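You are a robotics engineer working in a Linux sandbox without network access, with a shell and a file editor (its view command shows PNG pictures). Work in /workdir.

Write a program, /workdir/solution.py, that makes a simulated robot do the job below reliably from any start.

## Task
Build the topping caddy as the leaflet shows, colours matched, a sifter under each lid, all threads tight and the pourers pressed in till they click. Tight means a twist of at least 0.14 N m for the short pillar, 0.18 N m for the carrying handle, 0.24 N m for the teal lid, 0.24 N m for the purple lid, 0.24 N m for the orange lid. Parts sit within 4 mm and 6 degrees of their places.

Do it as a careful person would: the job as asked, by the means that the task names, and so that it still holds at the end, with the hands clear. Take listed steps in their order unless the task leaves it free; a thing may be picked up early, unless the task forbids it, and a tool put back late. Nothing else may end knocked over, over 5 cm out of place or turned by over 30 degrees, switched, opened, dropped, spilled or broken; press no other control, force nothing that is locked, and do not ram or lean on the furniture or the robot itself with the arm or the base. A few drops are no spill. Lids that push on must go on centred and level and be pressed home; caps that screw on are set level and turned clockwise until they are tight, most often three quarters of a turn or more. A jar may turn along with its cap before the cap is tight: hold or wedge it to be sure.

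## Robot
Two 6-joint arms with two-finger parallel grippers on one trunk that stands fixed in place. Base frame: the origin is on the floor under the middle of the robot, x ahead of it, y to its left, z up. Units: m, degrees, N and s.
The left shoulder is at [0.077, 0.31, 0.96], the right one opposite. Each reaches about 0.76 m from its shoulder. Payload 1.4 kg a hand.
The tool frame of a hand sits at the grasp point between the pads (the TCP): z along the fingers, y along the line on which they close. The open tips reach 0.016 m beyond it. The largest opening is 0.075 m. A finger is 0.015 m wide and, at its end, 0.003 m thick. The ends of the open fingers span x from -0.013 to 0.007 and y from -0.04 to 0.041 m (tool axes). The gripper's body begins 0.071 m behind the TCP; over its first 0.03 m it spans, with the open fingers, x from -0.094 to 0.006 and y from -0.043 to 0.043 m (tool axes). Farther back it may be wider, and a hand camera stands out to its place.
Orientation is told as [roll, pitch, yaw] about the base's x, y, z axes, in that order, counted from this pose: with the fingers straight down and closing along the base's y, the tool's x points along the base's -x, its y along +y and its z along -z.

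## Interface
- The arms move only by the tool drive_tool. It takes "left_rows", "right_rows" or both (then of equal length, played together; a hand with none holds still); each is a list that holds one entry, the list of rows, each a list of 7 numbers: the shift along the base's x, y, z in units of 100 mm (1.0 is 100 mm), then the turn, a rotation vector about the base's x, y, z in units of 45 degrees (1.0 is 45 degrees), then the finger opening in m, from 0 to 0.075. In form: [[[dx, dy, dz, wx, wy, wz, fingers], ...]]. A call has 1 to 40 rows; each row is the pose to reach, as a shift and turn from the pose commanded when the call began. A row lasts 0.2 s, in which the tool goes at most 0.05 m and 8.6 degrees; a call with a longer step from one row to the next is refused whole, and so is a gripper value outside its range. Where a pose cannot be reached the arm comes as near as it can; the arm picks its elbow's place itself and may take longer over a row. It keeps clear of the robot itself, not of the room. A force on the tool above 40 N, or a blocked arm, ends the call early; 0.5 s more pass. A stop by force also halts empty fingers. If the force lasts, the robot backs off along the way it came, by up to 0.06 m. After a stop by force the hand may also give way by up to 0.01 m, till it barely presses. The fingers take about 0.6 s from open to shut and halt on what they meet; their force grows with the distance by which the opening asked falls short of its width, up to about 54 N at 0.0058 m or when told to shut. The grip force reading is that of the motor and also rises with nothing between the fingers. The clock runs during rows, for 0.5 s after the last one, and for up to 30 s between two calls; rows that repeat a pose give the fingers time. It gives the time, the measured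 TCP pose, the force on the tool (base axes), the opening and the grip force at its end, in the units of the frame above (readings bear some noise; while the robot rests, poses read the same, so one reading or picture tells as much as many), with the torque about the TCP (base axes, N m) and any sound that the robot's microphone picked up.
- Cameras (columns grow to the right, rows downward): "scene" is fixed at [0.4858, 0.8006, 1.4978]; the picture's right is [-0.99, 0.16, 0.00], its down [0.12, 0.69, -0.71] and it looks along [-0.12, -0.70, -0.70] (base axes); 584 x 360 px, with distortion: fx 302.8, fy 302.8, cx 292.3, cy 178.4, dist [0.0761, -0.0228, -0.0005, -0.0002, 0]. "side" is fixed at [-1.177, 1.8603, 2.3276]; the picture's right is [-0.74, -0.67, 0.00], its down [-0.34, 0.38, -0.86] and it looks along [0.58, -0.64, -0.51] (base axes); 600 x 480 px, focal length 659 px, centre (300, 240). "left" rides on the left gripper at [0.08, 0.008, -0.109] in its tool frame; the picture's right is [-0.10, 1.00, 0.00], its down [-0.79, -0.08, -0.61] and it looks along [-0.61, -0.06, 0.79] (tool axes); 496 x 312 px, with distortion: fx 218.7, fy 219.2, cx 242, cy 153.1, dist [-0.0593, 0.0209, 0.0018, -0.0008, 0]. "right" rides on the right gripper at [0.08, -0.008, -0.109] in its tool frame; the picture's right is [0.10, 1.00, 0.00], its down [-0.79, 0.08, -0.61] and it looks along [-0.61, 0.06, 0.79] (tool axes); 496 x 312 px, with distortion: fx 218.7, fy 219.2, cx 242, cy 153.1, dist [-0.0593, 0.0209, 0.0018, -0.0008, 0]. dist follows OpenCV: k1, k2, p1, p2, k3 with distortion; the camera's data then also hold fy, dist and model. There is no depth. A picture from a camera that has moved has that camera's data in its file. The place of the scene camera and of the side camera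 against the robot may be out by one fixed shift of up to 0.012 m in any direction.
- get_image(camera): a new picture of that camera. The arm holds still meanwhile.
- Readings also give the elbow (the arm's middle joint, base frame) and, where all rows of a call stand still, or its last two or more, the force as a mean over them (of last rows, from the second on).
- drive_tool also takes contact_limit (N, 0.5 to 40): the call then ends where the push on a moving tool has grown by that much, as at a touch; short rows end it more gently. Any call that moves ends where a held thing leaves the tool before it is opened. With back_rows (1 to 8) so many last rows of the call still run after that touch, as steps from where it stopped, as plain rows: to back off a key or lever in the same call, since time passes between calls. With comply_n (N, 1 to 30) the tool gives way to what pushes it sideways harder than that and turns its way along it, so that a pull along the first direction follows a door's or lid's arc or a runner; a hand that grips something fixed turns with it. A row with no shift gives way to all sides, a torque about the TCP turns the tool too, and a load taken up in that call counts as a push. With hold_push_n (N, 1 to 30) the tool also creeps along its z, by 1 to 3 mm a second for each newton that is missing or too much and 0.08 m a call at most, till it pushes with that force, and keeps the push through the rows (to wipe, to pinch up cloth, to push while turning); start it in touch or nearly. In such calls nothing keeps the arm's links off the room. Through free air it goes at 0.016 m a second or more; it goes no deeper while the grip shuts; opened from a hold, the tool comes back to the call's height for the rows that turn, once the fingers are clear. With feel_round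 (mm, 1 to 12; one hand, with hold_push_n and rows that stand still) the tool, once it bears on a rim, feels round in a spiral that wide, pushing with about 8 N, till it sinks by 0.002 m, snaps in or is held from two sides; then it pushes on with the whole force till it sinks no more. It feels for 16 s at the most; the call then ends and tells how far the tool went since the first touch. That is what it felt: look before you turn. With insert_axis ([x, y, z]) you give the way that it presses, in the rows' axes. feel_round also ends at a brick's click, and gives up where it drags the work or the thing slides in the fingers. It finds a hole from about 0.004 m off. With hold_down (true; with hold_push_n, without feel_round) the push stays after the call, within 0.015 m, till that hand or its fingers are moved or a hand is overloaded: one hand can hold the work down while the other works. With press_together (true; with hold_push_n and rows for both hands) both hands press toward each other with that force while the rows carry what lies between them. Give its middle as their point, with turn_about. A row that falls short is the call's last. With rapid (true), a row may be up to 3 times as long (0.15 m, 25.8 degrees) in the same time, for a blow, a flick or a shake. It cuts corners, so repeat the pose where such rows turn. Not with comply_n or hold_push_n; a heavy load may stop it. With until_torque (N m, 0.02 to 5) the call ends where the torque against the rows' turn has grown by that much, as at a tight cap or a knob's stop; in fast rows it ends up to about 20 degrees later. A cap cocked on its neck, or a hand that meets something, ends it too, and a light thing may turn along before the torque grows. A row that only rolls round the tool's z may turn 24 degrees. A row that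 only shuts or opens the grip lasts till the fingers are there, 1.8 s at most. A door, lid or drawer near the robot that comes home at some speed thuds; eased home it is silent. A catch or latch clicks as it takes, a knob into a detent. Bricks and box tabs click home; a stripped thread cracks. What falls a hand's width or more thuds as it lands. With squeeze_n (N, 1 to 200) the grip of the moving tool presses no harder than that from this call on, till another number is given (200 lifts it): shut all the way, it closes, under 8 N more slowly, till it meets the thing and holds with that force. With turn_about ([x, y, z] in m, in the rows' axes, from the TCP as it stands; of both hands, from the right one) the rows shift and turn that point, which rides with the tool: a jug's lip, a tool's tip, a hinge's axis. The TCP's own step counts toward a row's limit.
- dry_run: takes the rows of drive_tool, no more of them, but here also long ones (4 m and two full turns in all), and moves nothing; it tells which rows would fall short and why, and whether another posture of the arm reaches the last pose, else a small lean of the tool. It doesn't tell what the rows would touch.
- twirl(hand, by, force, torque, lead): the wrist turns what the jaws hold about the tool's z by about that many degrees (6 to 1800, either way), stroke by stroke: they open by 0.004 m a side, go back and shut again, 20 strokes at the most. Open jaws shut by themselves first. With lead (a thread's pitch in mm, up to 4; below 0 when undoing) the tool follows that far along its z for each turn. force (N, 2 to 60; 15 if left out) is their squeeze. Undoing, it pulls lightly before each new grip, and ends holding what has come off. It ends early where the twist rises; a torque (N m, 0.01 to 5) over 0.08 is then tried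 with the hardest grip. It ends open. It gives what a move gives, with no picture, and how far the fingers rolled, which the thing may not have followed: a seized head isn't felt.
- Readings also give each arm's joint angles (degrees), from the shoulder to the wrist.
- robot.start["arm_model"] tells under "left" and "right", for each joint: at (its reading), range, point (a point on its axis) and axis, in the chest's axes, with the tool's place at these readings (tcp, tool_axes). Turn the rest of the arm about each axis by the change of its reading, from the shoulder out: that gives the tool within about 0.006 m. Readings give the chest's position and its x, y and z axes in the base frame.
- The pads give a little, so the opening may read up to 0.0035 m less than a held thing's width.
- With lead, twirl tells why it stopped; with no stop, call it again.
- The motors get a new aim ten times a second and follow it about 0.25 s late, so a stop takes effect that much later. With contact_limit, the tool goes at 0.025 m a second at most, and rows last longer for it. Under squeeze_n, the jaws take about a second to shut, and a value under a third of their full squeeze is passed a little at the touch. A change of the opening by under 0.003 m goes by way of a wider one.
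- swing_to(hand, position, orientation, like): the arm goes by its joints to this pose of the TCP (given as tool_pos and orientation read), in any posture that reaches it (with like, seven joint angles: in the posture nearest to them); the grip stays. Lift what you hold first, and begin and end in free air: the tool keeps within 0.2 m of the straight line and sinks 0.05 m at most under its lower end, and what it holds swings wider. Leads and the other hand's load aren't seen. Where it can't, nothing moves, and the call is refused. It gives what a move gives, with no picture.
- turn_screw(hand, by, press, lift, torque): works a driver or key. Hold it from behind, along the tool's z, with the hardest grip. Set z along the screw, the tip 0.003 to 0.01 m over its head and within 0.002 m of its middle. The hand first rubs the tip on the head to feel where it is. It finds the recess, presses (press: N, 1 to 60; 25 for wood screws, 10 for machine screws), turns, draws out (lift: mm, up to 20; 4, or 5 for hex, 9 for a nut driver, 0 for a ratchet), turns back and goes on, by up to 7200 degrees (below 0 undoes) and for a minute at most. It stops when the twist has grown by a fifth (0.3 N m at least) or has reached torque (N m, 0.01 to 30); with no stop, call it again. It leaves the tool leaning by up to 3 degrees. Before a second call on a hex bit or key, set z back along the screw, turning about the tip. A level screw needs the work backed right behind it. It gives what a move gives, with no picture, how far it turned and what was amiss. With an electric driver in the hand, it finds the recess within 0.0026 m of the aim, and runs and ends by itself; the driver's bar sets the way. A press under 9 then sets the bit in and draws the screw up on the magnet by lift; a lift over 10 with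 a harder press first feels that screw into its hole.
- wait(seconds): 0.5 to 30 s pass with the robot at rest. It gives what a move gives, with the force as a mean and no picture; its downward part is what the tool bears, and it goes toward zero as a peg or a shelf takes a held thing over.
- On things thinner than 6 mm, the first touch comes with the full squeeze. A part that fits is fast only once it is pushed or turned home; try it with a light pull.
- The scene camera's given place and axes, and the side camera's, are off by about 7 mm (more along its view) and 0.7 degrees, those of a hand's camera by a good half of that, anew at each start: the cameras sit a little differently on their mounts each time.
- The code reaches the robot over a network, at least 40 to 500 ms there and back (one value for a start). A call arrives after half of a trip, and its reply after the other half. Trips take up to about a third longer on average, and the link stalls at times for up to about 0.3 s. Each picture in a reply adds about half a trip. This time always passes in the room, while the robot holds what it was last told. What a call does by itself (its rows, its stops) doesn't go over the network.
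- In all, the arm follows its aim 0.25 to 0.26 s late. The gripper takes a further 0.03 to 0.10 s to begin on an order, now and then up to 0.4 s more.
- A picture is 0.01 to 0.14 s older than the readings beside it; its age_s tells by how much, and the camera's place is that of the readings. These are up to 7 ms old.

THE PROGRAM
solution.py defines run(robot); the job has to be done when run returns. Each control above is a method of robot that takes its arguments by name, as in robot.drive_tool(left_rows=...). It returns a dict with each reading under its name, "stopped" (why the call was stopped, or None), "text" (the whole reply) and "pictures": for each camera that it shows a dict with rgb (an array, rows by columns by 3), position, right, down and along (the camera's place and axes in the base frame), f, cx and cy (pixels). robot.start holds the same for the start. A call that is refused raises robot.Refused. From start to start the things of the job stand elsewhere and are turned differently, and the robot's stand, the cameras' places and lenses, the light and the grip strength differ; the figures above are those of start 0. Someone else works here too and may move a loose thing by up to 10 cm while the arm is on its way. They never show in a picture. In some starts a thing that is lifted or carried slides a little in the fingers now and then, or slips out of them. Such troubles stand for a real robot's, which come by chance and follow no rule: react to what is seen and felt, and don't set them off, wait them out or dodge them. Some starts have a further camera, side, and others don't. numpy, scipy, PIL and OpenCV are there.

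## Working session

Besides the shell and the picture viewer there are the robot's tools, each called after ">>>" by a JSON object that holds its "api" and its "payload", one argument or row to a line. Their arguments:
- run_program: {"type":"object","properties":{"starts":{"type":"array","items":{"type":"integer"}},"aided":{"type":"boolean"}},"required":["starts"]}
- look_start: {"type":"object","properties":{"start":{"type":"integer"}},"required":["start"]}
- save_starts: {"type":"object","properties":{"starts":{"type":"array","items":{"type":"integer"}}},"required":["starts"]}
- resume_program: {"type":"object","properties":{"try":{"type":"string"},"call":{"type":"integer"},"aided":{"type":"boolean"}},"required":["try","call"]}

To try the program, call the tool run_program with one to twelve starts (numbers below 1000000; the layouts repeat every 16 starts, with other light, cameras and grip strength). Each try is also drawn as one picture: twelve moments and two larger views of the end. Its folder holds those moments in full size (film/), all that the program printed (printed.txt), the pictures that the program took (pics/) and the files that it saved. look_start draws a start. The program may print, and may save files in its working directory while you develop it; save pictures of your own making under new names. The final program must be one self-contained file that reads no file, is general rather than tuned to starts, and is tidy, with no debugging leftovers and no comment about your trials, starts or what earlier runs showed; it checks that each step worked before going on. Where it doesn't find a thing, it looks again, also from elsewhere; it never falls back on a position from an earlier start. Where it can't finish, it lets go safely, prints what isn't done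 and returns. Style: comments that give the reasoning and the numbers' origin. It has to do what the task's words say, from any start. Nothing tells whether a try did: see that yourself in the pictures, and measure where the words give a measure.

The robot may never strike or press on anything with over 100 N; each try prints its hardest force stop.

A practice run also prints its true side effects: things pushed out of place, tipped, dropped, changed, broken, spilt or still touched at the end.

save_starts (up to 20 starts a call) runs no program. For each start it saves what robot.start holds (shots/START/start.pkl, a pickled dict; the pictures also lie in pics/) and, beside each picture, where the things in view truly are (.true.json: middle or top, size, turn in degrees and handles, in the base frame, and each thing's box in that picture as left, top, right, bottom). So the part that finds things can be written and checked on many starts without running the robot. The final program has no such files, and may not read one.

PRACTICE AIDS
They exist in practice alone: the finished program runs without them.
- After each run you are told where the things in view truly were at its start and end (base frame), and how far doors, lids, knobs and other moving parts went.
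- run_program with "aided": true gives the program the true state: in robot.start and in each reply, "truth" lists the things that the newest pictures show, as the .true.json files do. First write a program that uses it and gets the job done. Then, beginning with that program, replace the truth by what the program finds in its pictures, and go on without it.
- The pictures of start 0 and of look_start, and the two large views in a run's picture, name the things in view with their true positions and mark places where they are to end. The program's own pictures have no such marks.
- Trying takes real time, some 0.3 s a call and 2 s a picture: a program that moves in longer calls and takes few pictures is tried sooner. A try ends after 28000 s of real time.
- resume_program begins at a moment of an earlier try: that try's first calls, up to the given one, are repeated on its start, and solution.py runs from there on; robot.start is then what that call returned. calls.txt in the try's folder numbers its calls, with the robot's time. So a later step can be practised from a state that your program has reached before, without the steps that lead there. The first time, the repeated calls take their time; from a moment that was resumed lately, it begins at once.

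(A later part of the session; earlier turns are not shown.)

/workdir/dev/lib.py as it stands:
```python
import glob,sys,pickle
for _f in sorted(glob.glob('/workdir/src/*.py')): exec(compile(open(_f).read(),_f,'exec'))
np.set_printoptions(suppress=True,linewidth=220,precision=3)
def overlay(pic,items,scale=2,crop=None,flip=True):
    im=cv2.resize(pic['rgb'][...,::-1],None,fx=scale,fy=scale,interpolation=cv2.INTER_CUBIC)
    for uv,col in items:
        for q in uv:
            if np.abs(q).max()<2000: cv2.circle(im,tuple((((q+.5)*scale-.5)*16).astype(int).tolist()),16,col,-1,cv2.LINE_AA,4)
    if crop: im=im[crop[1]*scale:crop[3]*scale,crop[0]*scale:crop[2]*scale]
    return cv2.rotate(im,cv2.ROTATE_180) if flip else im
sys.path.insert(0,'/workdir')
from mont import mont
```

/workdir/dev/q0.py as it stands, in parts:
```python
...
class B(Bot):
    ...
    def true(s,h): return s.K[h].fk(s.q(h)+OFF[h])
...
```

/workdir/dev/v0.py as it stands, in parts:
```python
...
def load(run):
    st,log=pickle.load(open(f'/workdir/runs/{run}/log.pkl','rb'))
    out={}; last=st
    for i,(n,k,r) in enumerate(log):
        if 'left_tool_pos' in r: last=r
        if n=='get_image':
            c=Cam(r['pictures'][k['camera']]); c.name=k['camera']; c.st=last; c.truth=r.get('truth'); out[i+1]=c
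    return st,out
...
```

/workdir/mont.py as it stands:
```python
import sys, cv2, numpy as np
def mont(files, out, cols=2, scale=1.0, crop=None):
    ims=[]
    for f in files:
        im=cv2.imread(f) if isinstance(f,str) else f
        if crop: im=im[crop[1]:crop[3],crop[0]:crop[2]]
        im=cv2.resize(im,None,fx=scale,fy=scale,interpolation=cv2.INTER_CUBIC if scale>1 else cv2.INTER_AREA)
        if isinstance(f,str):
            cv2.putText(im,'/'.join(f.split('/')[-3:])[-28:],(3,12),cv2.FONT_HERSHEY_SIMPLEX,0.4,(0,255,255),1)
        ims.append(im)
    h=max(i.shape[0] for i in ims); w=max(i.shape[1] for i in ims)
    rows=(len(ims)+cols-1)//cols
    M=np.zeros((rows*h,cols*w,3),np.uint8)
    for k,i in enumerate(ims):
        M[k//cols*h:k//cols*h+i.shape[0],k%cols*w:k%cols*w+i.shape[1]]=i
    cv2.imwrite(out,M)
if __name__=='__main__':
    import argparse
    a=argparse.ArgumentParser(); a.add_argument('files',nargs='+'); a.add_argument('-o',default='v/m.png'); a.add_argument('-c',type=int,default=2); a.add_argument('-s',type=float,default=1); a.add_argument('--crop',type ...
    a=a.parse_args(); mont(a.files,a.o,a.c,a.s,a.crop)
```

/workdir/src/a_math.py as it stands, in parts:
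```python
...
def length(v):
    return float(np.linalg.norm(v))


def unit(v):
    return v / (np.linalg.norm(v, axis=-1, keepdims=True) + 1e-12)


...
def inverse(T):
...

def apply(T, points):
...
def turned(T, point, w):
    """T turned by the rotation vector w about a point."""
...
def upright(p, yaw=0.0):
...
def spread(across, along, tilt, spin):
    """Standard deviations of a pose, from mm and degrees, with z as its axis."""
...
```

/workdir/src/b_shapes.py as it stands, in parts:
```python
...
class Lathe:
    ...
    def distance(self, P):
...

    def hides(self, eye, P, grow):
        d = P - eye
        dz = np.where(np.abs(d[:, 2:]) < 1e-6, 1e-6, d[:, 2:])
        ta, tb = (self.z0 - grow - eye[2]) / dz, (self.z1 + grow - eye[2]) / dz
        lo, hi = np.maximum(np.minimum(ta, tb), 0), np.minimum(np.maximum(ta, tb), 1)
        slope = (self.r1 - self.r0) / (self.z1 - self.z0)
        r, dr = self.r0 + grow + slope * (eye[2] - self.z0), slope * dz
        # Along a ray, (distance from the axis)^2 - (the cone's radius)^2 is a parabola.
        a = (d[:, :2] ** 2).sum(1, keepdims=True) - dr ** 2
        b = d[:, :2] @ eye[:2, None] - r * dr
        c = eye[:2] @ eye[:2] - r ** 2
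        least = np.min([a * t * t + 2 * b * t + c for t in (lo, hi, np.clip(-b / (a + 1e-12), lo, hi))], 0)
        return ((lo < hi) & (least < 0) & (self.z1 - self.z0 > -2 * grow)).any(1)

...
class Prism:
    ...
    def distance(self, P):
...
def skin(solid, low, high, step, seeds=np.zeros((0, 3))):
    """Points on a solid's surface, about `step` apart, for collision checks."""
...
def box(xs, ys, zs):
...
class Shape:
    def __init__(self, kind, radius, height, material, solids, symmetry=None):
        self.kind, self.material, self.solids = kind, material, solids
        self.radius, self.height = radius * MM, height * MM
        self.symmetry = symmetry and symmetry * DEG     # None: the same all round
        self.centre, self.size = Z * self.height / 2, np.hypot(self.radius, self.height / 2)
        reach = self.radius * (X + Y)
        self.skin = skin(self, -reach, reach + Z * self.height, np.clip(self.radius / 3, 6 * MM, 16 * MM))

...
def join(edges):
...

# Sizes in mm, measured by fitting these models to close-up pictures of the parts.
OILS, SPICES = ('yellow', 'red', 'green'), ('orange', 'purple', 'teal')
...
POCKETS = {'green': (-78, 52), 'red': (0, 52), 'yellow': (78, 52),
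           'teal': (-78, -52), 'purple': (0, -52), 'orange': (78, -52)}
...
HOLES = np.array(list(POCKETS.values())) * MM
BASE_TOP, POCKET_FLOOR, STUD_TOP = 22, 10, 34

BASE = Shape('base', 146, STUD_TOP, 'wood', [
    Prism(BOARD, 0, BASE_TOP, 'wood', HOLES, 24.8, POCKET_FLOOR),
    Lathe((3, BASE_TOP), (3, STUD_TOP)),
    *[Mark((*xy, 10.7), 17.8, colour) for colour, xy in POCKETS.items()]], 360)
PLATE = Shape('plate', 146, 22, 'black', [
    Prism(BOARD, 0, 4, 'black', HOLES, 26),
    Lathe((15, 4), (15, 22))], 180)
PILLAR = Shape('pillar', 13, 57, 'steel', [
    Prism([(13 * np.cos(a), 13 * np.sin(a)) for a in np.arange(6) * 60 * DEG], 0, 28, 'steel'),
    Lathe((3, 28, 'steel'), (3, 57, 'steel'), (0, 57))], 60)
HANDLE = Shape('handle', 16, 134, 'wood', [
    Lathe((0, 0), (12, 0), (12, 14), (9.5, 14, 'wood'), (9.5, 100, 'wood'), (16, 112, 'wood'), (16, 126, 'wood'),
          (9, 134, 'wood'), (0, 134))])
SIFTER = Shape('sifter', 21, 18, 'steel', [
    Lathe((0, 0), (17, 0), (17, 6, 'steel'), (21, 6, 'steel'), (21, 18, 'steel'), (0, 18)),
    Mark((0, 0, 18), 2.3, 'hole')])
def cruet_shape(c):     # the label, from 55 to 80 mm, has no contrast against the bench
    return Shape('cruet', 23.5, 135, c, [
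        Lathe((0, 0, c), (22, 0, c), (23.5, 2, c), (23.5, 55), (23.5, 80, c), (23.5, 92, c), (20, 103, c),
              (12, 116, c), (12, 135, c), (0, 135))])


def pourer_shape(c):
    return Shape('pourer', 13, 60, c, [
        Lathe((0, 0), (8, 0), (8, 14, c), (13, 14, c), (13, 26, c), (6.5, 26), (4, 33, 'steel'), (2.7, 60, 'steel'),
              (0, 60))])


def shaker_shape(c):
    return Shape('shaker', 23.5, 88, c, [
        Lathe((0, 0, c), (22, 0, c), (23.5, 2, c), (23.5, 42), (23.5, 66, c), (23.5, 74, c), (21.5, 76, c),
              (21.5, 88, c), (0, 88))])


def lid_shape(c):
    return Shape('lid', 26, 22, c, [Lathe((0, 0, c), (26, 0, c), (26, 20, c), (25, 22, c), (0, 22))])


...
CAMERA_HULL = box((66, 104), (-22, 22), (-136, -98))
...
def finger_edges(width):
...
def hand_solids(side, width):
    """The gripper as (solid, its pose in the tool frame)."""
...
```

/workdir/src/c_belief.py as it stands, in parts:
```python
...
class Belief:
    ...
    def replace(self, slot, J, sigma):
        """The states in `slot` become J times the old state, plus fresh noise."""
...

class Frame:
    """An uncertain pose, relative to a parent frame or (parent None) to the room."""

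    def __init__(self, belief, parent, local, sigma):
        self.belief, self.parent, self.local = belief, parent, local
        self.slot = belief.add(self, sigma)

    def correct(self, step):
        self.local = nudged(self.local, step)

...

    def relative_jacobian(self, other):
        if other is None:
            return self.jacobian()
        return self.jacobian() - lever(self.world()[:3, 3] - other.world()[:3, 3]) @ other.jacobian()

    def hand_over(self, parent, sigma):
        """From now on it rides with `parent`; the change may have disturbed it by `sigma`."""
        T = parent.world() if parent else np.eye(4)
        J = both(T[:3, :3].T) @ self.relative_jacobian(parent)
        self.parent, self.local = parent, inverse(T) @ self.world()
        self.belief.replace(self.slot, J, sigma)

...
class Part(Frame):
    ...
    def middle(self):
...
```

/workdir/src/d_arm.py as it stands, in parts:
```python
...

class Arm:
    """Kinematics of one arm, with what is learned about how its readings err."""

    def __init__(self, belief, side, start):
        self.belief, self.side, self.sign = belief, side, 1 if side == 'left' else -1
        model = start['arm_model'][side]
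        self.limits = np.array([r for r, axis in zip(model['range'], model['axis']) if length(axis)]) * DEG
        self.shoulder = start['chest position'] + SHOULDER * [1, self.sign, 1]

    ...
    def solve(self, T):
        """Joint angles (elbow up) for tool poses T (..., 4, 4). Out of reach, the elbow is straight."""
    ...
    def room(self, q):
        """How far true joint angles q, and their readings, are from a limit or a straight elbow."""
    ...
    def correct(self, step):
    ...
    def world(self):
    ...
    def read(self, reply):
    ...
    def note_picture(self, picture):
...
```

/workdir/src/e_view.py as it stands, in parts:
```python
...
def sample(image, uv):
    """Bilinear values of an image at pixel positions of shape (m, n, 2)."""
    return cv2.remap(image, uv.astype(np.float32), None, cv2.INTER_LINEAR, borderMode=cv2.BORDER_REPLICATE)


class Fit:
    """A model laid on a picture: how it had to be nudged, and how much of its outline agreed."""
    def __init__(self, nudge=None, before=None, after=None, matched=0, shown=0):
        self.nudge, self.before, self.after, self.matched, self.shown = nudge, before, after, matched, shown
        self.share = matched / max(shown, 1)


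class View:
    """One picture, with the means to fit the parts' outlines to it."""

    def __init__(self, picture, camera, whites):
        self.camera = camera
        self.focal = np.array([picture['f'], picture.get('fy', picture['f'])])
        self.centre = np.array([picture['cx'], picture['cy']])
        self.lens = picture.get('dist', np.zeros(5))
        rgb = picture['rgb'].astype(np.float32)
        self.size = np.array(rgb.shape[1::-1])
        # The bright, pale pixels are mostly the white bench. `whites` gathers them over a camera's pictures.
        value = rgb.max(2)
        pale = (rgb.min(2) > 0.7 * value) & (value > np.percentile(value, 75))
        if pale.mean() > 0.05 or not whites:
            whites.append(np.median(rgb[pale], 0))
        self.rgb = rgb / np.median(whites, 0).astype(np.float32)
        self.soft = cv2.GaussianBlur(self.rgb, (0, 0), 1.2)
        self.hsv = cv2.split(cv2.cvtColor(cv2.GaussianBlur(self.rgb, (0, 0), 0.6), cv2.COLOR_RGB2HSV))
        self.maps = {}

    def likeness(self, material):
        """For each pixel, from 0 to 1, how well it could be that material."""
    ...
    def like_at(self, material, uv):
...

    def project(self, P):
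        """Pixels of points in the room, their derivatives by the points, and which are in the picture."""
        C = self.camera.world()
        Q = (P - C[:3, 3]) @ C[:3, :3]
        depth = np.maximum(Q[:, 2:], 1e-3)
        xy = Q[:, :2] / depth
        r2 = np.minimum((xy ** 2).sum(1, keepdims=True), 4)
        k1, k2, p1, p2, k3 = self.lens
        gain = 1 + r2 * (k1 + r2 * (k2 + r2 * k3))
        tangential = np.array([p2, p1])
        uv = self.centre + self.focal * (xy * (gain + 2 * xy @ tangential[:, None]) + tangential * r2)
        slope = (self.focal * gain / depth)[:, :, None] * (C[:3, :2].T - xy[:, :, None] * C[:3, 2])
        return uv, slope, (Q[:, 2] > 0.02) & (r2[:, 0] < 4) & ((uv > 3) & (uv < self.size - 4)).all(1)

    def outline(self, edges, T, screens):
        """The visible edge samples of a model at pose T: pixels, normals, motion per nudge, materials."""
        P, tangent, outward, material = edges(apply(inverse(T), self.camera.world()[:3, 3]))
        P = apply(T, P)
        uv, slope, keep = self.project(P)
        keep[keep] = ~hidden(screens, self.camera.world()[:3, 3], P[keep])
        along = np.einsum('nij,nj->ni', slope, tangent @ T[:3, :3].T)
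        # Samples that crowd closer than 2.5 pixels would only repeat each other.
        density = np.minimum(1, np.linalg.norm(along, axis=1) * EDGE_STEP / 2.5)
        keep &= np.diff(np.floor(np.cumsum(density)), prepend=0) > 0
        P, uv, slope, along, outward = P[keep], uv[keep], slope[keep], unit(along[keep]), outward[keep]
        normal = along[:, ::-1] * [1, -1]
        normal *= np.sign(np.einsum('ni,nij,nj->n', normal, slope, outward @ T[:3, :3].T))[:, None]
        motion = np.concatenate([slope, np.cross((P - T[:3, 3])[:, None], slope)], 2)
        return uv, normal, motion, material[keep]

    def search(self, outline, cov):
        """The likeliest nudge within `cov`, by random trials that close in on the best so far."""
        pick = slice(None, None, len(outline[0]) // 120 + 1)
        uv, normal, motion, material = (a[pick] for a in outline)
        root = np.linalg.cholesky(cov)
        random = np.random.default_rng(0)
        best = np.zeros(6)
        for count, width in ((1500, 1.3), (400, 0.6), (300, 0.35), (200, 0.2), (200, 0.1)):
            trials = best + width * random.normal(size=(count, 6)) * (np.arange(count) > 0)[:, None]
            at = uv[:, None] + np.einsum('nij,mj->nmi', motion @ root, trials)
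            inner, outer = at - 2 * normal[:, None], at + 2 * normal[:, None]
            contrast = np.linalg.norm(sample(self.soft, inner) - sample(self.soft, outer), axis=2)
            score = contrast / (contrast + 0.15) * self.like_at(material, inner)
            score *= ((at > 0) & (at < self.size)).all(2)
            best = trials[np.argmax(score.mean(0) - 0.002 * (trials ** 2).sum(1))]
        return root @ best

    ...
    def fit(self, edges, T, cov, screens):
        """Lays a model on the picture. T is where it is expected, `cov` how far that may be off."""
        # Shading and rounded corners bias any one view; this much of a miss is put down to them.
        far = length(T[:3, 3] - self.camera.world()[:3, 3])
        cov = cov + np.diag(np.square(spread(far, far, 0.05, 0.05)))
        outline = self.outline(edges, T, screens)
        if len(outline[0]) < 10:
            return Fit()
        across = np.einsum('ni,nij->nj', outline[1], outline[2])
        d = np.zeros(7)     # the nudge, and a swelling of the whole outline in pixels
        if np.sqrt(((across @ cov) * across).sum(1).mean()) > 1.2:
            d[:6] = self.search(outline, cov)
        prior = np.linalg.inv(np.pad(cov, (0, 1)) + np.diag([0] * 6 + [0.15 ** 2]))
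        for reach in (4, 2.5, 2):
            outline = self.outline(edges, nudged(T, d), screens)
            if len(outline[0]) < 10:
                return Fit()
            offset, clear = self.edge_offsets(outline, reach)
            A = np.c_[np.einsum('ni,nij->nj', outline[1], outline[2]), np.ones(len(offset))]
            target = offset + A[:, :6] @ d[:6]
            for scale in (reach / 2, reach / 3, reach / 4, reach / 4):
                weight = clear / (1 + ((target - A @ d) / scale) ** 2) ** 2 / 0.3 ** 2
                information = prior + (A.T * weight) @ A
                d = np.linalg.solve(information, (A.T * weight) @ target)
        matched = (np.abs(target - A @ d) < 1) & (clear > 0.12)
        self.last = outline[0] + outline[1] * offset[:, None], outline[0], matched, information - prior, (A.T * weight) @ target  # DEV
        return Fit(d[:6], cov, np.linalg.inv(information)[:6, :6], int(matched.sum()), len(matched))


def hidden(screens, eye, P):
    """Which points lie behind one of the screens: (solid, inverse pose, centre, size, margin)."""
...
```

```bash
cd /workdir; python3 - <<'E'
s=open('src/e_view.py').read()
old=s[s.index("    def project(self, P):"):s.index("    def outline(self, edges")]
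new='''    def pixels(self, P):
        """Where points in the room (..., 3) show, and which of them are in the picture."""
        C = self.camera.world()
        Q = (P - C[:3, 3]) @ C[:3, :3]
        xy = Q[..., :2] / np.maximum(Q[..., 2:], 1e-3)
        r2 = np.minimum((xy ** 2).sum(-1, keepdims=True), 4)
        k1, k2, p1, p2, k3 = self.lens
        gain, tangential = 1 + r2 * (k1 + r2 * (k2 + r2 * k3)), np.array([p2, p1])
        uv = self.centre + self.focal * (xy * (gain + 2 * xy @ tangential[:, None]) + tangential * r2)
        return uv, (Q[..., 2] > 0.02) & (r2[..., 0] < 4) & ((uv > 3) & (uv < self.size - 4)).all(-1)

    def project(self, P):
        """As `pixels`, with the derivatives of the pixels by the points in between."""
        uv, inside = self.pixels(P)
        return uv, np.stack([self.pixels(P + 1e-5 * axis)[0] - uv for axis in (X, Y, Z)], 2) / 1e-5, inside

    def rays(self, step):
        """A grid of pixels and their directions in the room."""
        uv = np.mgrid[2:self.size[0] - 2:step, 2:self.size[1] - 2:step].reshape(2, -1).T.astype(float)
        xy = cv2.undistortPoints((uv - self.centre)[:, None] / self.focal, np.eye(3), self.lens)[:, 0]
        return uv, unit(np.c_[xy, np.ones(len(xy))]) @ self.camera.world()[:3, :3].T

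    def edge_score(self, at, normal, material):
        """From 0 to 1, how well the pixels `at` (n, m, 2) could be the edge of that material (n)."""
        inner, outer = at - 2 * normal, at + 2 * normal
        contrast = np.linalg.norm(sample(self.soft, inner) - sample(self.soft, outer), axis=2)
        return contrast / (contrast + 0.15) * self.like_at(material, inner) * ((at > 0) & (at < self.size)).all(2)

    def guesses(self, shape, foot, free, screens):
        """Rough poses, best first, at which a part could stand. `free` tells where there is room for it."""
        eye, board = self.camera.world()[:3, 3], len(shape.probes) > 0
        uv, rays = self.rays(5 if board else 2)
        P = eye + rays * (foot + shape.anchor - eye[2]) / np.minimum(rays[:, 2:], -0.2)
        like = self.likeness(shape.material)
        if shape.material == 'steel':       # as pale as the bench, but not as even
            like = like * (cv2.blur(np.abs(cv2.Laplacian(self.soft[..., 1], -1)), (9, 9)) > 0.004)
        keep = (rays[:, 2] < -0.3) & (sample(cv2.blur(like, (5, 5)), uv[None])[0] > 0.4)
        keep[keep] = free(P[keep]) & ~hidden(screens, eye, P[keep])
        P = P[keep] - Z * shape.anchor
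        if not len(P):
            return []
        score, yaw = (self.board_scores if board else self.round_scores)(shape, P, screens)
        found = []
        while len(found) < 4 and score.max() > (0.55 if board else 0.2):
            i = np.argmax(score)
            found.append(upright(P[i], yaw[i]))
            score[np.linalg.norm(P - P[i], axis=1) < 0.8 * shape.radius] = 0
        return found

    def board_scores(self, shape, P, screens):
        """Scores each place by the colours at the shape's probes, for the best of all turns."""
        yaws = np.arange(0, shape.symmetry, 7.5 * DEG)
        score = np.zeros((len(yaws), len(P)))
        for point, material, wanted in shape.probes:
            uv, inside = self.pixels(P + np.array([rot(Z * a) @ point for a in yaws])[:, None])
            score += inside * (1 - np.abs(wanted - sample(self.likeness(material), uv))) / len(shape.probes)
        return score.max(0), yaws[score.argmax(0)]

    def round_scores(self, shape, P, screens):
        """Scores each place by the outline, which for a round part depends on the distance alone."""
        eye = self.camera.world()[:3, 3]
        far, yaw = np.hypot(*(P - eye)[:, :2].T), np.arctan2(*(P - eye)[:, 1::-1].T)
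        score, ring = np.zeros(len(P)), np.round(far / 0.04)
        for r in np.unique(ring):
            i = ring == r
            edges = shape.edges(np.array([-far[i].mean(), 0, eye[2] - P[0, 2]]))
            points, _, outward, material = (a[::len(a) // 36 + 1] for a in edges)
            c, s = np.cos(yaw[i])[:, None], np.sin(yaw[i])[:, None]
            at, beyond = (self.pixels(P[i] + Q[:, None, :1] * (c * X + s * Y) + Q[:, None, 1:2] * (c * Y - s * X)
                                      + Q[:, None, 2:] * Z)[0] for Q in (points, points + 1e-3 * outward))
            score[i] = self.edge_score(at, unit(beyond - at), material).mean(0)
        return score, yaw

'''
s=s.replace(old,new)
s=s.replace('''            inner, outer = at - 2 * normal[:, None], at + 2 * normal[:, None]
            contrast = np.linalg.norm(sample(self.soft, inner) - sample(self.soft, outer), axis=2)
            score = contrast / (contrast + 0.15) * self.like_at(material, inner)
            score *= ((at > 0) & (at < self.size)).all(2)
            best = trials[np.argmax(score.mean(0) - 0.002 * (trials ** 2).sum(1))]
''','''            score = self.edge_score(at, normal[:, None], material).mean(0)
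            best = trials[np.argmax(score - 0.002 * (trials ** 2).sum(1))]
''').replace("self.lens = picture.get('dist', np.zeros(5))","self.lens = np.array(picture['dist'], float)").replace("picture.get('fy', picture['f'])","picture['fy']")
s=s.replace("def board_scores(self, shape, P, screens)","def board_scores(self, shape, P)").replace("def round_scores(self, shape, P, screens)","def round_scores(self, shape, P)").replace("(shape, P, screens)","(shape, P)")
s=s.replace('''    return cv2.remap(image, uv.astype(np.float32), None, cv2.INTER_LINEAR, borderMode=cv2.BORDER_REPLICATE)''','''    pieces = np.array_split(uv.astype(np.float32), uv.shape[1] // 30000 + 1, 1)     # remap's size limit
    return np.hstack([cv2.remap(image, p, None, cv2.INTER_LINEAR, borderMode=cv2.BORDER_REPLICATE) for p in pieces])''')
open('src/e_view.py','w').write(s)
s=open('src/b_shapes.py').read()
s=s.replace('''    def __init__(self, kind, radius, height, material, solids, symmetry=None):
        self.kind, self.material, self.solids = kind, material, solids
        self.radius, self.height = radius * MM, height * MM
''','''    """A part's solids. Its main material shows at the height `anchor`. A board also has probes:
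    (point, material, whether that material shows there)."""

    def __init__(self, kind, radius, height, material, anchor, solids, symmetry=None, probes=()):
        self.kind, self.material, self.solids, self.probes = kind, material, solids, probes
        self.radius, self.height, self.anchor = radius * MM, height * MM, anchor * MM
''')
s=s.replace("STUD_TOP, 'wood', [","STUD_TOP, 'wood', BASE_TOP, [").replace("for colour, xy in POCKETS.items()]], 360)","for colour, xy in POCKETS.items()]], 360,\n    [(np.r_[xy, 10.7] * MM, colour, 1) for colour, xy in POCKETS.items()]\n    + [(np.array([x, y, BASE_TOP]) * MM, 'wood', 1) for x in (-39, 39) for y in (-60, 60)])")
s=s.replace("22, 'black', [","22, 'black', 4, [").replace("(15, 22))], 180)","(15, 22))], 180,\n    [(np.r_[hole, 0], 'black', 0) for hole in HOLES]\n    + [(np.array([x, y, 4]) * MM, 'black', 1) for x, y in ((-39, 60), (39, 60), (-39, -60), (39, -60), (-100, 0), (100, 0))])")
s=s.replace("57, 'steel', [","57, 'steel', 18, [").replace("134, 'wood', [","134, 'wood', 118, [").replace("18, 'steel', [","18, 'steel', 12, [",1) if False else s
s=s.replace("Shape('pillar', 13, 57, 'steel', [","Shape('pillar', 13, 57, 'steel', 18, [").replace("Shape('handle', 16, 134, 'wood', [","Shape('handle', 16, 134, 'wood', 118, [").replace("Shape('sifter', 21, 18, 'steel', [","Shape('sifter', 21, 18, 'steel', 12, [")
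s=s.replace("23.5, 135, c, [","23.5, 135, c, 110, [").replace("13, 60, c, [","13, 60, c, 17, [").replace("23.5, 88, c, [","23.5, 88, c, 84, [").replace("26, 22, c, [","26, 22, c, 12, [")
open('src/b_shapes.py','w').write(s)
E
cat > src/f_bench.py <<'E'


# --------------------------------------------------------------------- bench

RACK_FLOOR = TABLE + 6 * MM
RACK = Shape('rack', 140, 20, None, 0, [box((-136, 136), (-21, 21), (0, 20))], 180)
LOOSE = spread(25, 0.3, 0.2, 12)    # a part at rest whose place is not known yet


class Bench:
    """What is known of the parts and the arms, kept up to date by looking."""

    def __init__(self, robot):
        self.robot, self.belief = robot, Belief()
        self.arms = self.left, self.right = [Arm(self.belief, side, robot.start) for side in ('left', 'right')]

        def parts(kind, colours, shape, foot=TABLE):
            return {c: Part(self.belief, f'{c} {kind}', shape(c), foot) for c in colours}

        self.base, self.plate = Part(self.belief, 'base', BASE), Part(self.belief, 'plate', PLATE)
        self.pillar, self.handle = Part(self.belief, 'pillar', PILLAR), Part(self.belief, 'handle', HANDLE, RACK_FLOOR)
        self.cruets, self.pourers = parts('cruet', OILS, cruet_shape), parts('pourer', OILS, pourer_shape, RACK_FLOOR)
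        self.shakers, self.lids = parts('shaker', SPICES, shaker_shape), parts('lid', SPICES, lid_shape)
        self.sifters = [Part(self.belief, f'sifter {i}', SIFTER) for i in (1, 2, 3)]
        self.rack = Part(self.belief, 'rack', RACK)
        # Large and clear things come first: once found, they cannot be mistaken for the others.
        self.parts = [self.base, self.plate, *self.cruets.values(), *self.shakers.values(), self.handle,
                      *self.lids.values(), *self.pourers.values(), *self.sifters, self.pillar]

    def other(self, arm):
        return self.right if arm is self.left else self.left

    def things(self):
        return [p for p in self.parts + [self.rack] if p.known]

    def missing(self):
        return [p for p in self.parts if not p.known]

    def covariance(self, frame, other):
        J = frame.relative_jacobian(other)
        return J @ self.belief.cov @ J.T

    def screens(self, arm):
        """All that may hide something from this arm's camera, by its owner."""
        def screen(solid, T, margin):
            return solid, inverse(T), apply(T, solid.centre), solid.size, margin

        screens = {p: [screen(p.shape, p.world(), 0.7 * MM)] for p in self.things()}
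        for hand in self.arms:
            margin = (1.5 if hand is arm else 4) * MM
            screens[hand] = [screen(s, hand.world() @ T, margin) for s, T in hand_solids(hand.side, hand.width)
                             if hand is not arm or s is not CAMERA_HULL]
        return screens

    def snap(self, arm):
        picture = self.robot.get_image(camera=arm.side)['pictures'][arm.side]
        arm.note_picture(picture)
        view = View(picture, arm.camera, arm.whites)
        view.screens = self.screens(arm)
        return view

    def lay_on(self, view, part):
        """Fits a part's outline to the picture, without believing it yet."""
        screens = [s for owner, group in view.screens.items() if owner is not part for s in group]
        return view.fit(part.shape.edges, part.world(), self.covariance(part, view.camera), screens)

    def believe(self, view, frame, fit):
        self.belief.correct(frame.relative_jacobian(view.camera), fit.before, fit.nudge, fit.after)
        view.screens = self.screens(view.camera.parent)

    def measure_mount(self, arm, view):
        """The fingers are a known shape at a known place, so they tell how the camera sits."""
        edges = finger_edges(arm.width)
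        fit = view.fit(lambda eye: edges, arm.world(), self.covariance(arm, arm.camera), [])
        if fit.share > 0.6:
            self.believe(view, arm, fit)

    def measure(self, view, part):
        """True if the part is where it was expected, False if it is not, None if the picture cannot tell."""
        fit = self.lay_on(view, part)
        self.note('measure', view, part, fit)  # DEV
        if fit.shown < 15:
            return None
        if fit.share > 0.55 and fit.surprise() < 5:
            self.believe(view, part, fit)
            return True
        return False if fit.share < 0.4 or fit.surprise() >= 5 else None

    def free_for(self, part):
        """A test of which places on the bench have room for this part."""
        others = [(p.shape, inverse(p.world())) for p in self.things()
                  if p is not part and p.parent is None and (p is not self.rack or part.foot == TABLE)]

        def free(P):
            ok = (P[:, 0] > 0.27) & (P[:, 0] < 0.88) & (np.abs(P[:, 1]) < 0.7)
            for shape, back in others:
                Q = apply(back, P) * [1, 1, 0] + Z * min(3 * MM, shape.height)
                ok &= shape.solids[0].distance(Q, False) > min(part.shape.radius, 0.08) - 8 * MM
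            return ok
        return free

    def find(self, view, part):
        """Searches the whole picture for a part that stands somewhere on the bench."""
        shape, best = part.shape, None
        screens = [s for owner, group in view.screens.items() if owner is not part for s in group]
        turns = (-20 * DEG, 0, 20 * DEG) if shape is PILLAR else (0,)
        for guess in view.guesses(shape, part.foot, self.free_for(part), screens):
            # The guess is a place in the picture, so it is the camera's height and tilt that are in doubt.
            part.put(None, guess, LOOSE)
            J = part.relative_jacobian(view.camera)
            cov = J @ self.belief.cov @ J.T
            ray = unit(guess[:3, 3] + Z * shape.anchor - view.camera.world()[:3, 3])
            H = np.c_[np.eye(3) - np.outer(ray, ray), np.zeros((3, 3))]
            cov -= cov @ H.T @ np.linalg.solve(H @ cov @ H.T + (0.002 + shape.radius / 25) ** 2 * np.eye(3), H @ cov)
            for turn in turns:
                T = turned(guess, guess[:3, 3], Z * turn)
                fit = view.fit(shape.edges, T, cov, screens)
                whole = len(view.outline(shape.edges, T, [])[0])
                self.note('guess', view, part, fit)  # DEV
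                if fit.share > 0.7 and fit.matched > max(20, 0.4 * whole) and (not best or fit.share > best[0].share):
                    best = fit, T
        if best:
            part.put(None, best[1], LOOSE)
            self.believe_found(view, part, best[0])
        return bool(best)

    def believe_found(self, view, part, fit):
        """The fit began from a narrower guess than the filter's: only what the picture added counts."""
        added = np.linalg.inv(fit.after) - np.linalg.inv(fit.before)
        far = length(part.world()[:3, 3] - view.camera.world()[:3, 3])
        before = self.covariance(part, view.camera) + np.diag(np.square(view_bias(far)))
        after = np.linalg.inv(np.linalg.inv(before) + added)
        part.known = True
        self.believe(view, part, Fit(after @ np.linalg.solve(fit.after, fit.nudge), before, after))

    def look(self, arm, first=()):
        """Takes a picture and brings all in it up to date. Gives what `measure` told of each part."""
        view = self.snap(arm)
        if not arm.held and np.trace(self.covariance(arm, arm.camera)[:3, :3]) > (0.3 * MM) ** 2:
            self.measure_mount(arm, view)
        seen = {}
        for part in sorted((p for p in self.parts if p.known), key=lambda p: p in first):
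            if view.pixels(part.middle())[1] and length(part.middle() - view.camera.world()[:3, 3]) < 0.5:
                seen[part] = self.measure(view, part)
        for part in self.missing():
            if (part is self.base or self.base.known) and self.find(view, part):
                seen[part] = True
        self.note('look', view, seen)  # DEV
        return seen

    def note(self, *what):  # DEV
        pass  # DEV
E
python3 - <<'E'
s=open('/workdir/src/e_view.py').read()
s=s.replace('''        self.share = matched / max(shown, 1)
''','''        self.share = matched / max(shown, 1)

    def surprise(self):
        """The nudge, in standard deviations of what was expected."""
        return np.sqrt(self.nudge @ np.linalg.solve(self.before, self.nudge))


def view_bias(far):
    """Shading and rounded corners bias any one view; this much of a miss is put down to them."""
    return spread(far, far, 0.05, 0.05)
''').replace('''        # Shading and rounded corners bias any one view; this much of a miss is put down to them.
        far = length(T[:3, 3] - self.camera.world()[:3, 3])
        cov = cov + np.diag(np.square(spread(far, far, 0.05, 0.05)))
''','''        cov = cov + np.diag(np.square(view_bias(length(T[:3, 3] - self.camera.world()[:3, 3]))))
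''')
open('/workdir/src/e_view.py','w').write(s)
s=open('/workdir/src/f_bench.py').read()
s=s.replace('''                Q = apply(back, P) * [1, 1, 0] + Z * min(3 * MM, shape.height)
                ok &= shape.solids[0].distance(Q, False) > min(part.shape.radius, 0.08) - 8 * MM
''','''                ok &= shape.footprint(apply(back, P)) > min(part.shape.radius, 0.08) - 8 * MM
''')
open('/workdir/src/f_bench.py','w').write(s)
s=open('/workdir/src/b_shapes.py').read()
s=s.replace('''    def hides(self, eye, P, grow):
        return np.any([s.hides''','''    def footprint(self, P):
        """How far points are from the shape as seen from above, holes left out."""
        if self.symmetry and self.radius > 0.05:
            return np.linalg.norm(np.maximum(np.abs(P[:, :2]) - np.abs(self.skin[:, :2]).max(0), 0), axis=1)
        return np.hypot(P[:, 0], P[:, 1]) - self.radius

    def hides(self, eye, P, grow):
        return np.any([s.hides''')
open('/workdir/src/b_shapes.py','w').write(s)
E
cat >> dev/lib.py <<'E'
def truth_of(start):
    import json
    out=[]
    for f in sorted(glob.glob(f'/workdir/shots/{start%16}/pics/*.true.json')):
        for t in json.load(open(f))['things']:
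            if not any(t['name']==o['name'] and np.allclose(t['centre'],o['centre'],atol=.003) for o in out): out.append(t)
    return out
TN={'base':'caddy base','plate':'guard plate','pillar':'short pillar','handle':'carrying handle'}
def compare(p,truth):
    n=TN.get(p.name,'sifter insert' if 'sifter' in p.name else p.name)
    c=[t for t in truth if t['name']==n]
    if not c: return None
    t=min(c,key=lambda t:length(np.array(t['centre'])-p.middle()))
    return (p.middle()-t['centre'])*1e3,t
def drawall(b,view,pic,scale=2,crop=None):
    items=[]
    for p in b.things():
        if p is b.rack: continue
        o=view.outline(p.shape.edges,p.world(),[s for k,g in b.screens(view.camera.parent).items() if k is not p for s in g])
        items.append((o[0],(0,255,0)))
    return overlay(pic,items,scale,crop)
E
cat > dev/t1.py <<'E'
from lib import *
import time
st,log=pickle.load(open('/workdir/runs/003_start0/log.pkl','rb'))
class Fake:
    start=st
    def get_image(s,camera): return s.next
r=Fake(); b=Bench(r); T=truth_of(0); ims=[]
def note(what,view,*a):
    if what=='look': ims.append(drawall(b,view,r.next['pictures'][view.camera.parent.side],1))
    elif what=='measure' and a[1].shown: out.append('%s %d/%d s%.1f'%(a[0].name,a[1].matched,a[1].shown,a[1].surprise()))
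    elif what=='guess' and a[1].share>.5: out.append('?%s %d/%d'%(a[0].name,a[1].matched,a[1].shown))
b.note=note
for i,(n,k,rep) in enumerate(log):
    if 'left_tool_pos' in rep:
        for a in b.arms: a.read(rep)
    if n=='get_image':
        out=[]; r.next=rep; t=time.time(); b.look(b.left if k['camera']=='left' else b.right); print(i+1,k['camera'][0],'%.1fs'%(time.time()-t),'; '.join(out))
for p in b.parts:
    print(p.name,p.known,p.middle(),(compare(p,T) or [0])[0])
for a in b.arms: print(a.errors/DEG)
mont(ims[:12],'../v/a.png',3,1); mont(ims[14:],'../v/b.png',3,1)
E
cd dev; rm -f ../v/*.png; python3 t1.py
```

```text
Traceback (most recent call last):
  File "/workdir/dev/t1.py", line 17, in <module>
    out=[]; r.next=rep; t=time.time(); b.look(b.left if k['camera']=='left' else b.right); print(i+1,k['camera'][0],'%.1fs'%(time.time()-t),'; '.join(out))
                                       ~~~~~~^^^^^^^^^^^^^^^^^^^^^^^^^^^^^^^^^^^^^^^^^^^^
  File "/workdir/src/f_bench.py", line 138, in look
    if not arm.held and np.trace(self.covariance(arm, arm.camera)[:3, :3]) > (0.3 * MM) ** 2:
                                 ~~~~~~~~~~~~~~~^^^^^^^^^^^^^^^^^
  File "/workdir/src/f_bench.py", line 40, in covariance
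    J = frame.relative_jacobian(other)
        ^^^^^^^^^^^^^^^^^^^^^^^
AttributeError: 'Arm' object has no attribute 'relative_jacobian'
```

```bash
cd /workdir; python3 - <<'E'
s=open('src/c_belief.py').read()
old=s[s.index("    def relative_jacobian"):s.index("    def hand_over")]
s=s.replace(old,'')
s=s.replace('''class Frame:
''','''class Body:
    """Something with a pose in the room (`world`) that depends on the filter's state (`jacobian`)."""

'''+old+'''
class Frame(Body):
''')
open('src/c_belief.py','w').write(s)
s=open('src/d_arm.py').read()
s=s.replace("class Arm:","class Arm(Body):")
open('src/d_arm.py','w').write(s)
E
cd dev; python3 t1.py
```

```text
3 l 1.4s ?base 507/521; ?purple lid 41/43; ?purple lid 43/43; ?teal lid 57/57; ?teal lid 57/57; ?sifter 1 21/41; ?sifter 1 10/18; ?sifter 1 6/11; ?sifter 2 21/41; ?sifter 2 10/18; ?sifter 2 6/11; ?sifter 3 21/41; ?sifter 3 10/18; ?sifter 3 6/11; ?pillar 13/22; ?pillar 12/22; ?pillar 16/22; ?pillar 13/22; ?pillar 14/22; ?pillar 15/22
5 l 1.3s base 508/520 s1.3; purple lid 34/46 s1.2; ?red pourer 7/12; ?sifter 1 8/11; ?sifter 1 21/38; ?sifter 1 12/20; ?sifter 2 8/11; ?sifter 2 21/38; ?sifter 2 12/20; ?sifter 3 8/11; ?sifter 3 21/38; ?sifter 3 12/20; ?pillar 19/35; ?pillar 17/33; ?pillar 17/33
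7 l 1.4s base 498/519 s0.7; ?plate 250/255; ?yellow cruet 28/36; ?yellow cruet 28/36; ?orange shaker 46/64; ?orange lid 58/60; ?orange lid 58/60; ?yellow pourer 31/37; ?yellow pourer 13/21; ?yellow pourer 13/21; ?red pourer 34/36; ?green pourer 36/39; ?green pourer 36/39; ?green pourer 13/21; ?green pourer 12/21; ?sifter 1 12/18; ?sifter 1 12/18; ?sifter 1 12/21; ?sifter 2 12/18; ?sifter 2 12/18; ?sifter 2 12/21; ?sifter 3 12/18; ?sifter 3 12/18; ?sifter 3 12/21; ?pillar 7/12; ?pillar 7/12
9 l 0.8s base 490/507 s1.0; teal lid 40/40 s1.4; yellow pourer 20/26 s1.0; red pourer 25/30 s0.8; green pourer 19/24 s0.3; ?pillar 22/34; ?pillar 19/34; ?pillar 19/33; ?pillar 20/33; ?pillar 19/34; ?pillar 19/33; ?pillar 7/10; ?pillar 15/21
11 l 0.8s base 456/481 s0.9; orange lid 28/33 s0.4; teal lid 16/16 s1.0; red pourer 23/31 s0.8; ?green cruet 66/67; ?green cruet 66/67; ?green cruet 67/68; ?green cruet 67/68; ?sifter 1 9/17; ?sifter 2 9/17; ?sifter 3 9/17; ?pillar 9/16; ?pillar 10/16; ?pillar 9/16; ?pillar 7/12
13 l 0.9s base 500/517 s1.0; orange shaker 61/73 s2.6; ?teal shaker 16/20; ?teal shaker 16/19; ?sifter 1 10/18; ?sifter 1 11/21; ?sifter 1 26/33; ?sifter 1 10/18; ?sifter 2 11/19; ?sifter 2 12/22; ?sifter 2 10/18; ?sifter 2 7/10; ?sifter 3 11/19; ?sifter 3 12/22; ?sifter 3 10/18; ?sifter 3 7/10; ?pillar 18/31; ?pillar 18/32; ?pillar 16/31; ?pillar 17/32; ?pillar 19/36; ?pillar 22/36; ?pillar 22/36; ?pillar 17/32
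15 l 0.9s base 443/504 s1.7; green cruet 50/55 s0.7; orange lid 20/52 s0.9; purple lid 19/34 s0.3; yellow pourer 24/27 s1.4; red pourer 12/13 s1.6; green pourer 24/30 s0.6; ?sifter 2 20/39; ?sifter 3 20/39; ?pillar 41/46; ?pillar 41/47; ?pillar 37/53; ?pillar 40/45; ?pillar 41/46; ?pillar 43/48
19 l 0.4s plate 379/381 s3.3
21 l 0.4s plate 392/399 s1.5; ?sifter 2 20/32; ?sifter 2 20/34; ?sifter 3 20/32; ?sifter 3 20/34
25 l 0.7s plate 238/263 s2.4; orange shaker 55/71 s1.5; ?purple shaker 80/97; ?purple shaker 81/97; ?teal shaker 61/95; ?sifter 2 14/26; ?sifter 2 15/22; ?sifter 2 14/21; ?sifter 3 14/26; ?sifter 3 15/22; ?sifter 3 14/21
27 l 0.5s plate 211/267 s1.7; orange shaker 50/91 s1.1; purple shaker 88/100 s1.8; ?teal shaker 75/105; ?teal shaker 76/105; ?sifter 2 17/22; ?sifter 2 8/11; ?sifter 2 14/16; ?sifter 2 11/20; ?sifter 3 17/22; ?sifter 3 8/11; ?sifter 3 14/16; ?sifter 3 11/20
31 l 0.5s orange shaker 45/55 s2.7; purple shaker 19/28 s1.8; teal shaker 37/46 s2.0; sifter 1 56/70 s2.9; ?sifter 2 46/77; ?sifter 3 46/77
33 l 0.5s plate 109/110 s1.1; orange shaker 35/35 s0.8; purple shaker 13/13 s1.1; teal shaker 35/45 s1.4; sifter 1 40/62 s0.8; ?sifter 2 67/73; ?sifter 3 39/76
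37 l 0.5s plate 50/52 s2.5; orange shaker 15/24 s1.0; purple shaker 37/43 s0.5; teal shaker 42/54 s1.6; sifter 1 22/38 s0.8; sifter 2 13/32 s1.0
40 r 0.7s base 327/335 s5.1; orange shaker 53/63 s2.2; yellow pourer 54/61 s5.5; red pourer 40/41 s5.2; green pourer 23/23 s5.4; pillar 33/54 s4.4; ?sifter 3 14/26; ?sifter 3 16/26Traceback (most recent call last):
  File "/workdir/dev/t1.py", line 17, in <module>
    out=[]; r.next=rep; t=time.time(); b.look(b.left if k['camera']=='left' else b.right); print(i+1,k['camera'][0],'%.1fs'%(time.time()-t),'; '.join(out))
                                       ~~~~~~^^^^^^^^^^^^^^^^^^^^^^^^^^^^^^^^^^^^^^^^^^^^
  File "/workdir/src/f_bench.py", line 145, in look
    if (part is self.base or self.base.known) and self.find(view, part):
                                                  ~~~~~~~~~^^^^^^^^^^^^
  File "/workdir/src/f_bench.py", line 106, in find
    for guess in view.guesses(shape, part.foot, self.free_for(part), screens):
                 ~~~~~~~~~~~~^^^^^^^^^^^^^^^^^^^^^^^^^^^^^^^^^^^^^^^^^^^^^^^^
  File "/workdir/src/e_view.py", line 122, in guesses
    score, yaw = (self.board_scores if board else self.round_scores)(shape, P)
                 ~~~~~~~~~~~~~~~~~~~~~~~~~~~~~~~~~~~~~~~~~~~~~~~~~~~^^^^^^^^^^
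  File "/workdir/src/e_view.py", line 151, in round_scores
    score[i] = self.edge_score(at, unit(beyond - at), material).mean(0)
               ~~~~~~~~~~~~~~~^^^^^^^^^^^^^^^^^^^^^^^^^^^^^^^^^
  File "/workdir/src/e_view.py", line 106, in edge_score
    contrast = np.linalg.norm(sample(self.soft, inner) - sample(self.soft, outer), axis=2)
                              ~~~~~~^^^^^^^^^^^^^^^^^^
  File "/workdir/src/e_view.py", line 16, in sample
    return np.hstack([cv2.remap(image, p, None, cv2.INTER_LINEAR, borderMode=cv2.BORDER_REPLICATE) for p in pieces])
                      ~~~~~~~~~^^^^^^^^^^^^^^^^^^^^^^^^^^^^^^^^^^^^^^^^^^^^^^^^^^^^^^^^^^^^^^^^^^^
cv2.error: OpenCV(4.12.0) /io/opencv/modules/imgproc/src/imgwarp.cpp:1703: error: (-215:Assertion failed) !_map1.empty() in function 'remap'
```

```bash
cd /workdir; rm -f v/*.png; python3 - <<'E'
import cv2,glob
from mont import mont
fs=[f'shots/{s}/pics/000_scene.png' for s in (2,4,7,9,10,13)]+sorted(glob.glob('shots/*/pics/000_side.png'))[:3]
mont(fs,'v/a.png',3,0.9)
E
```

```text
(no output)
```

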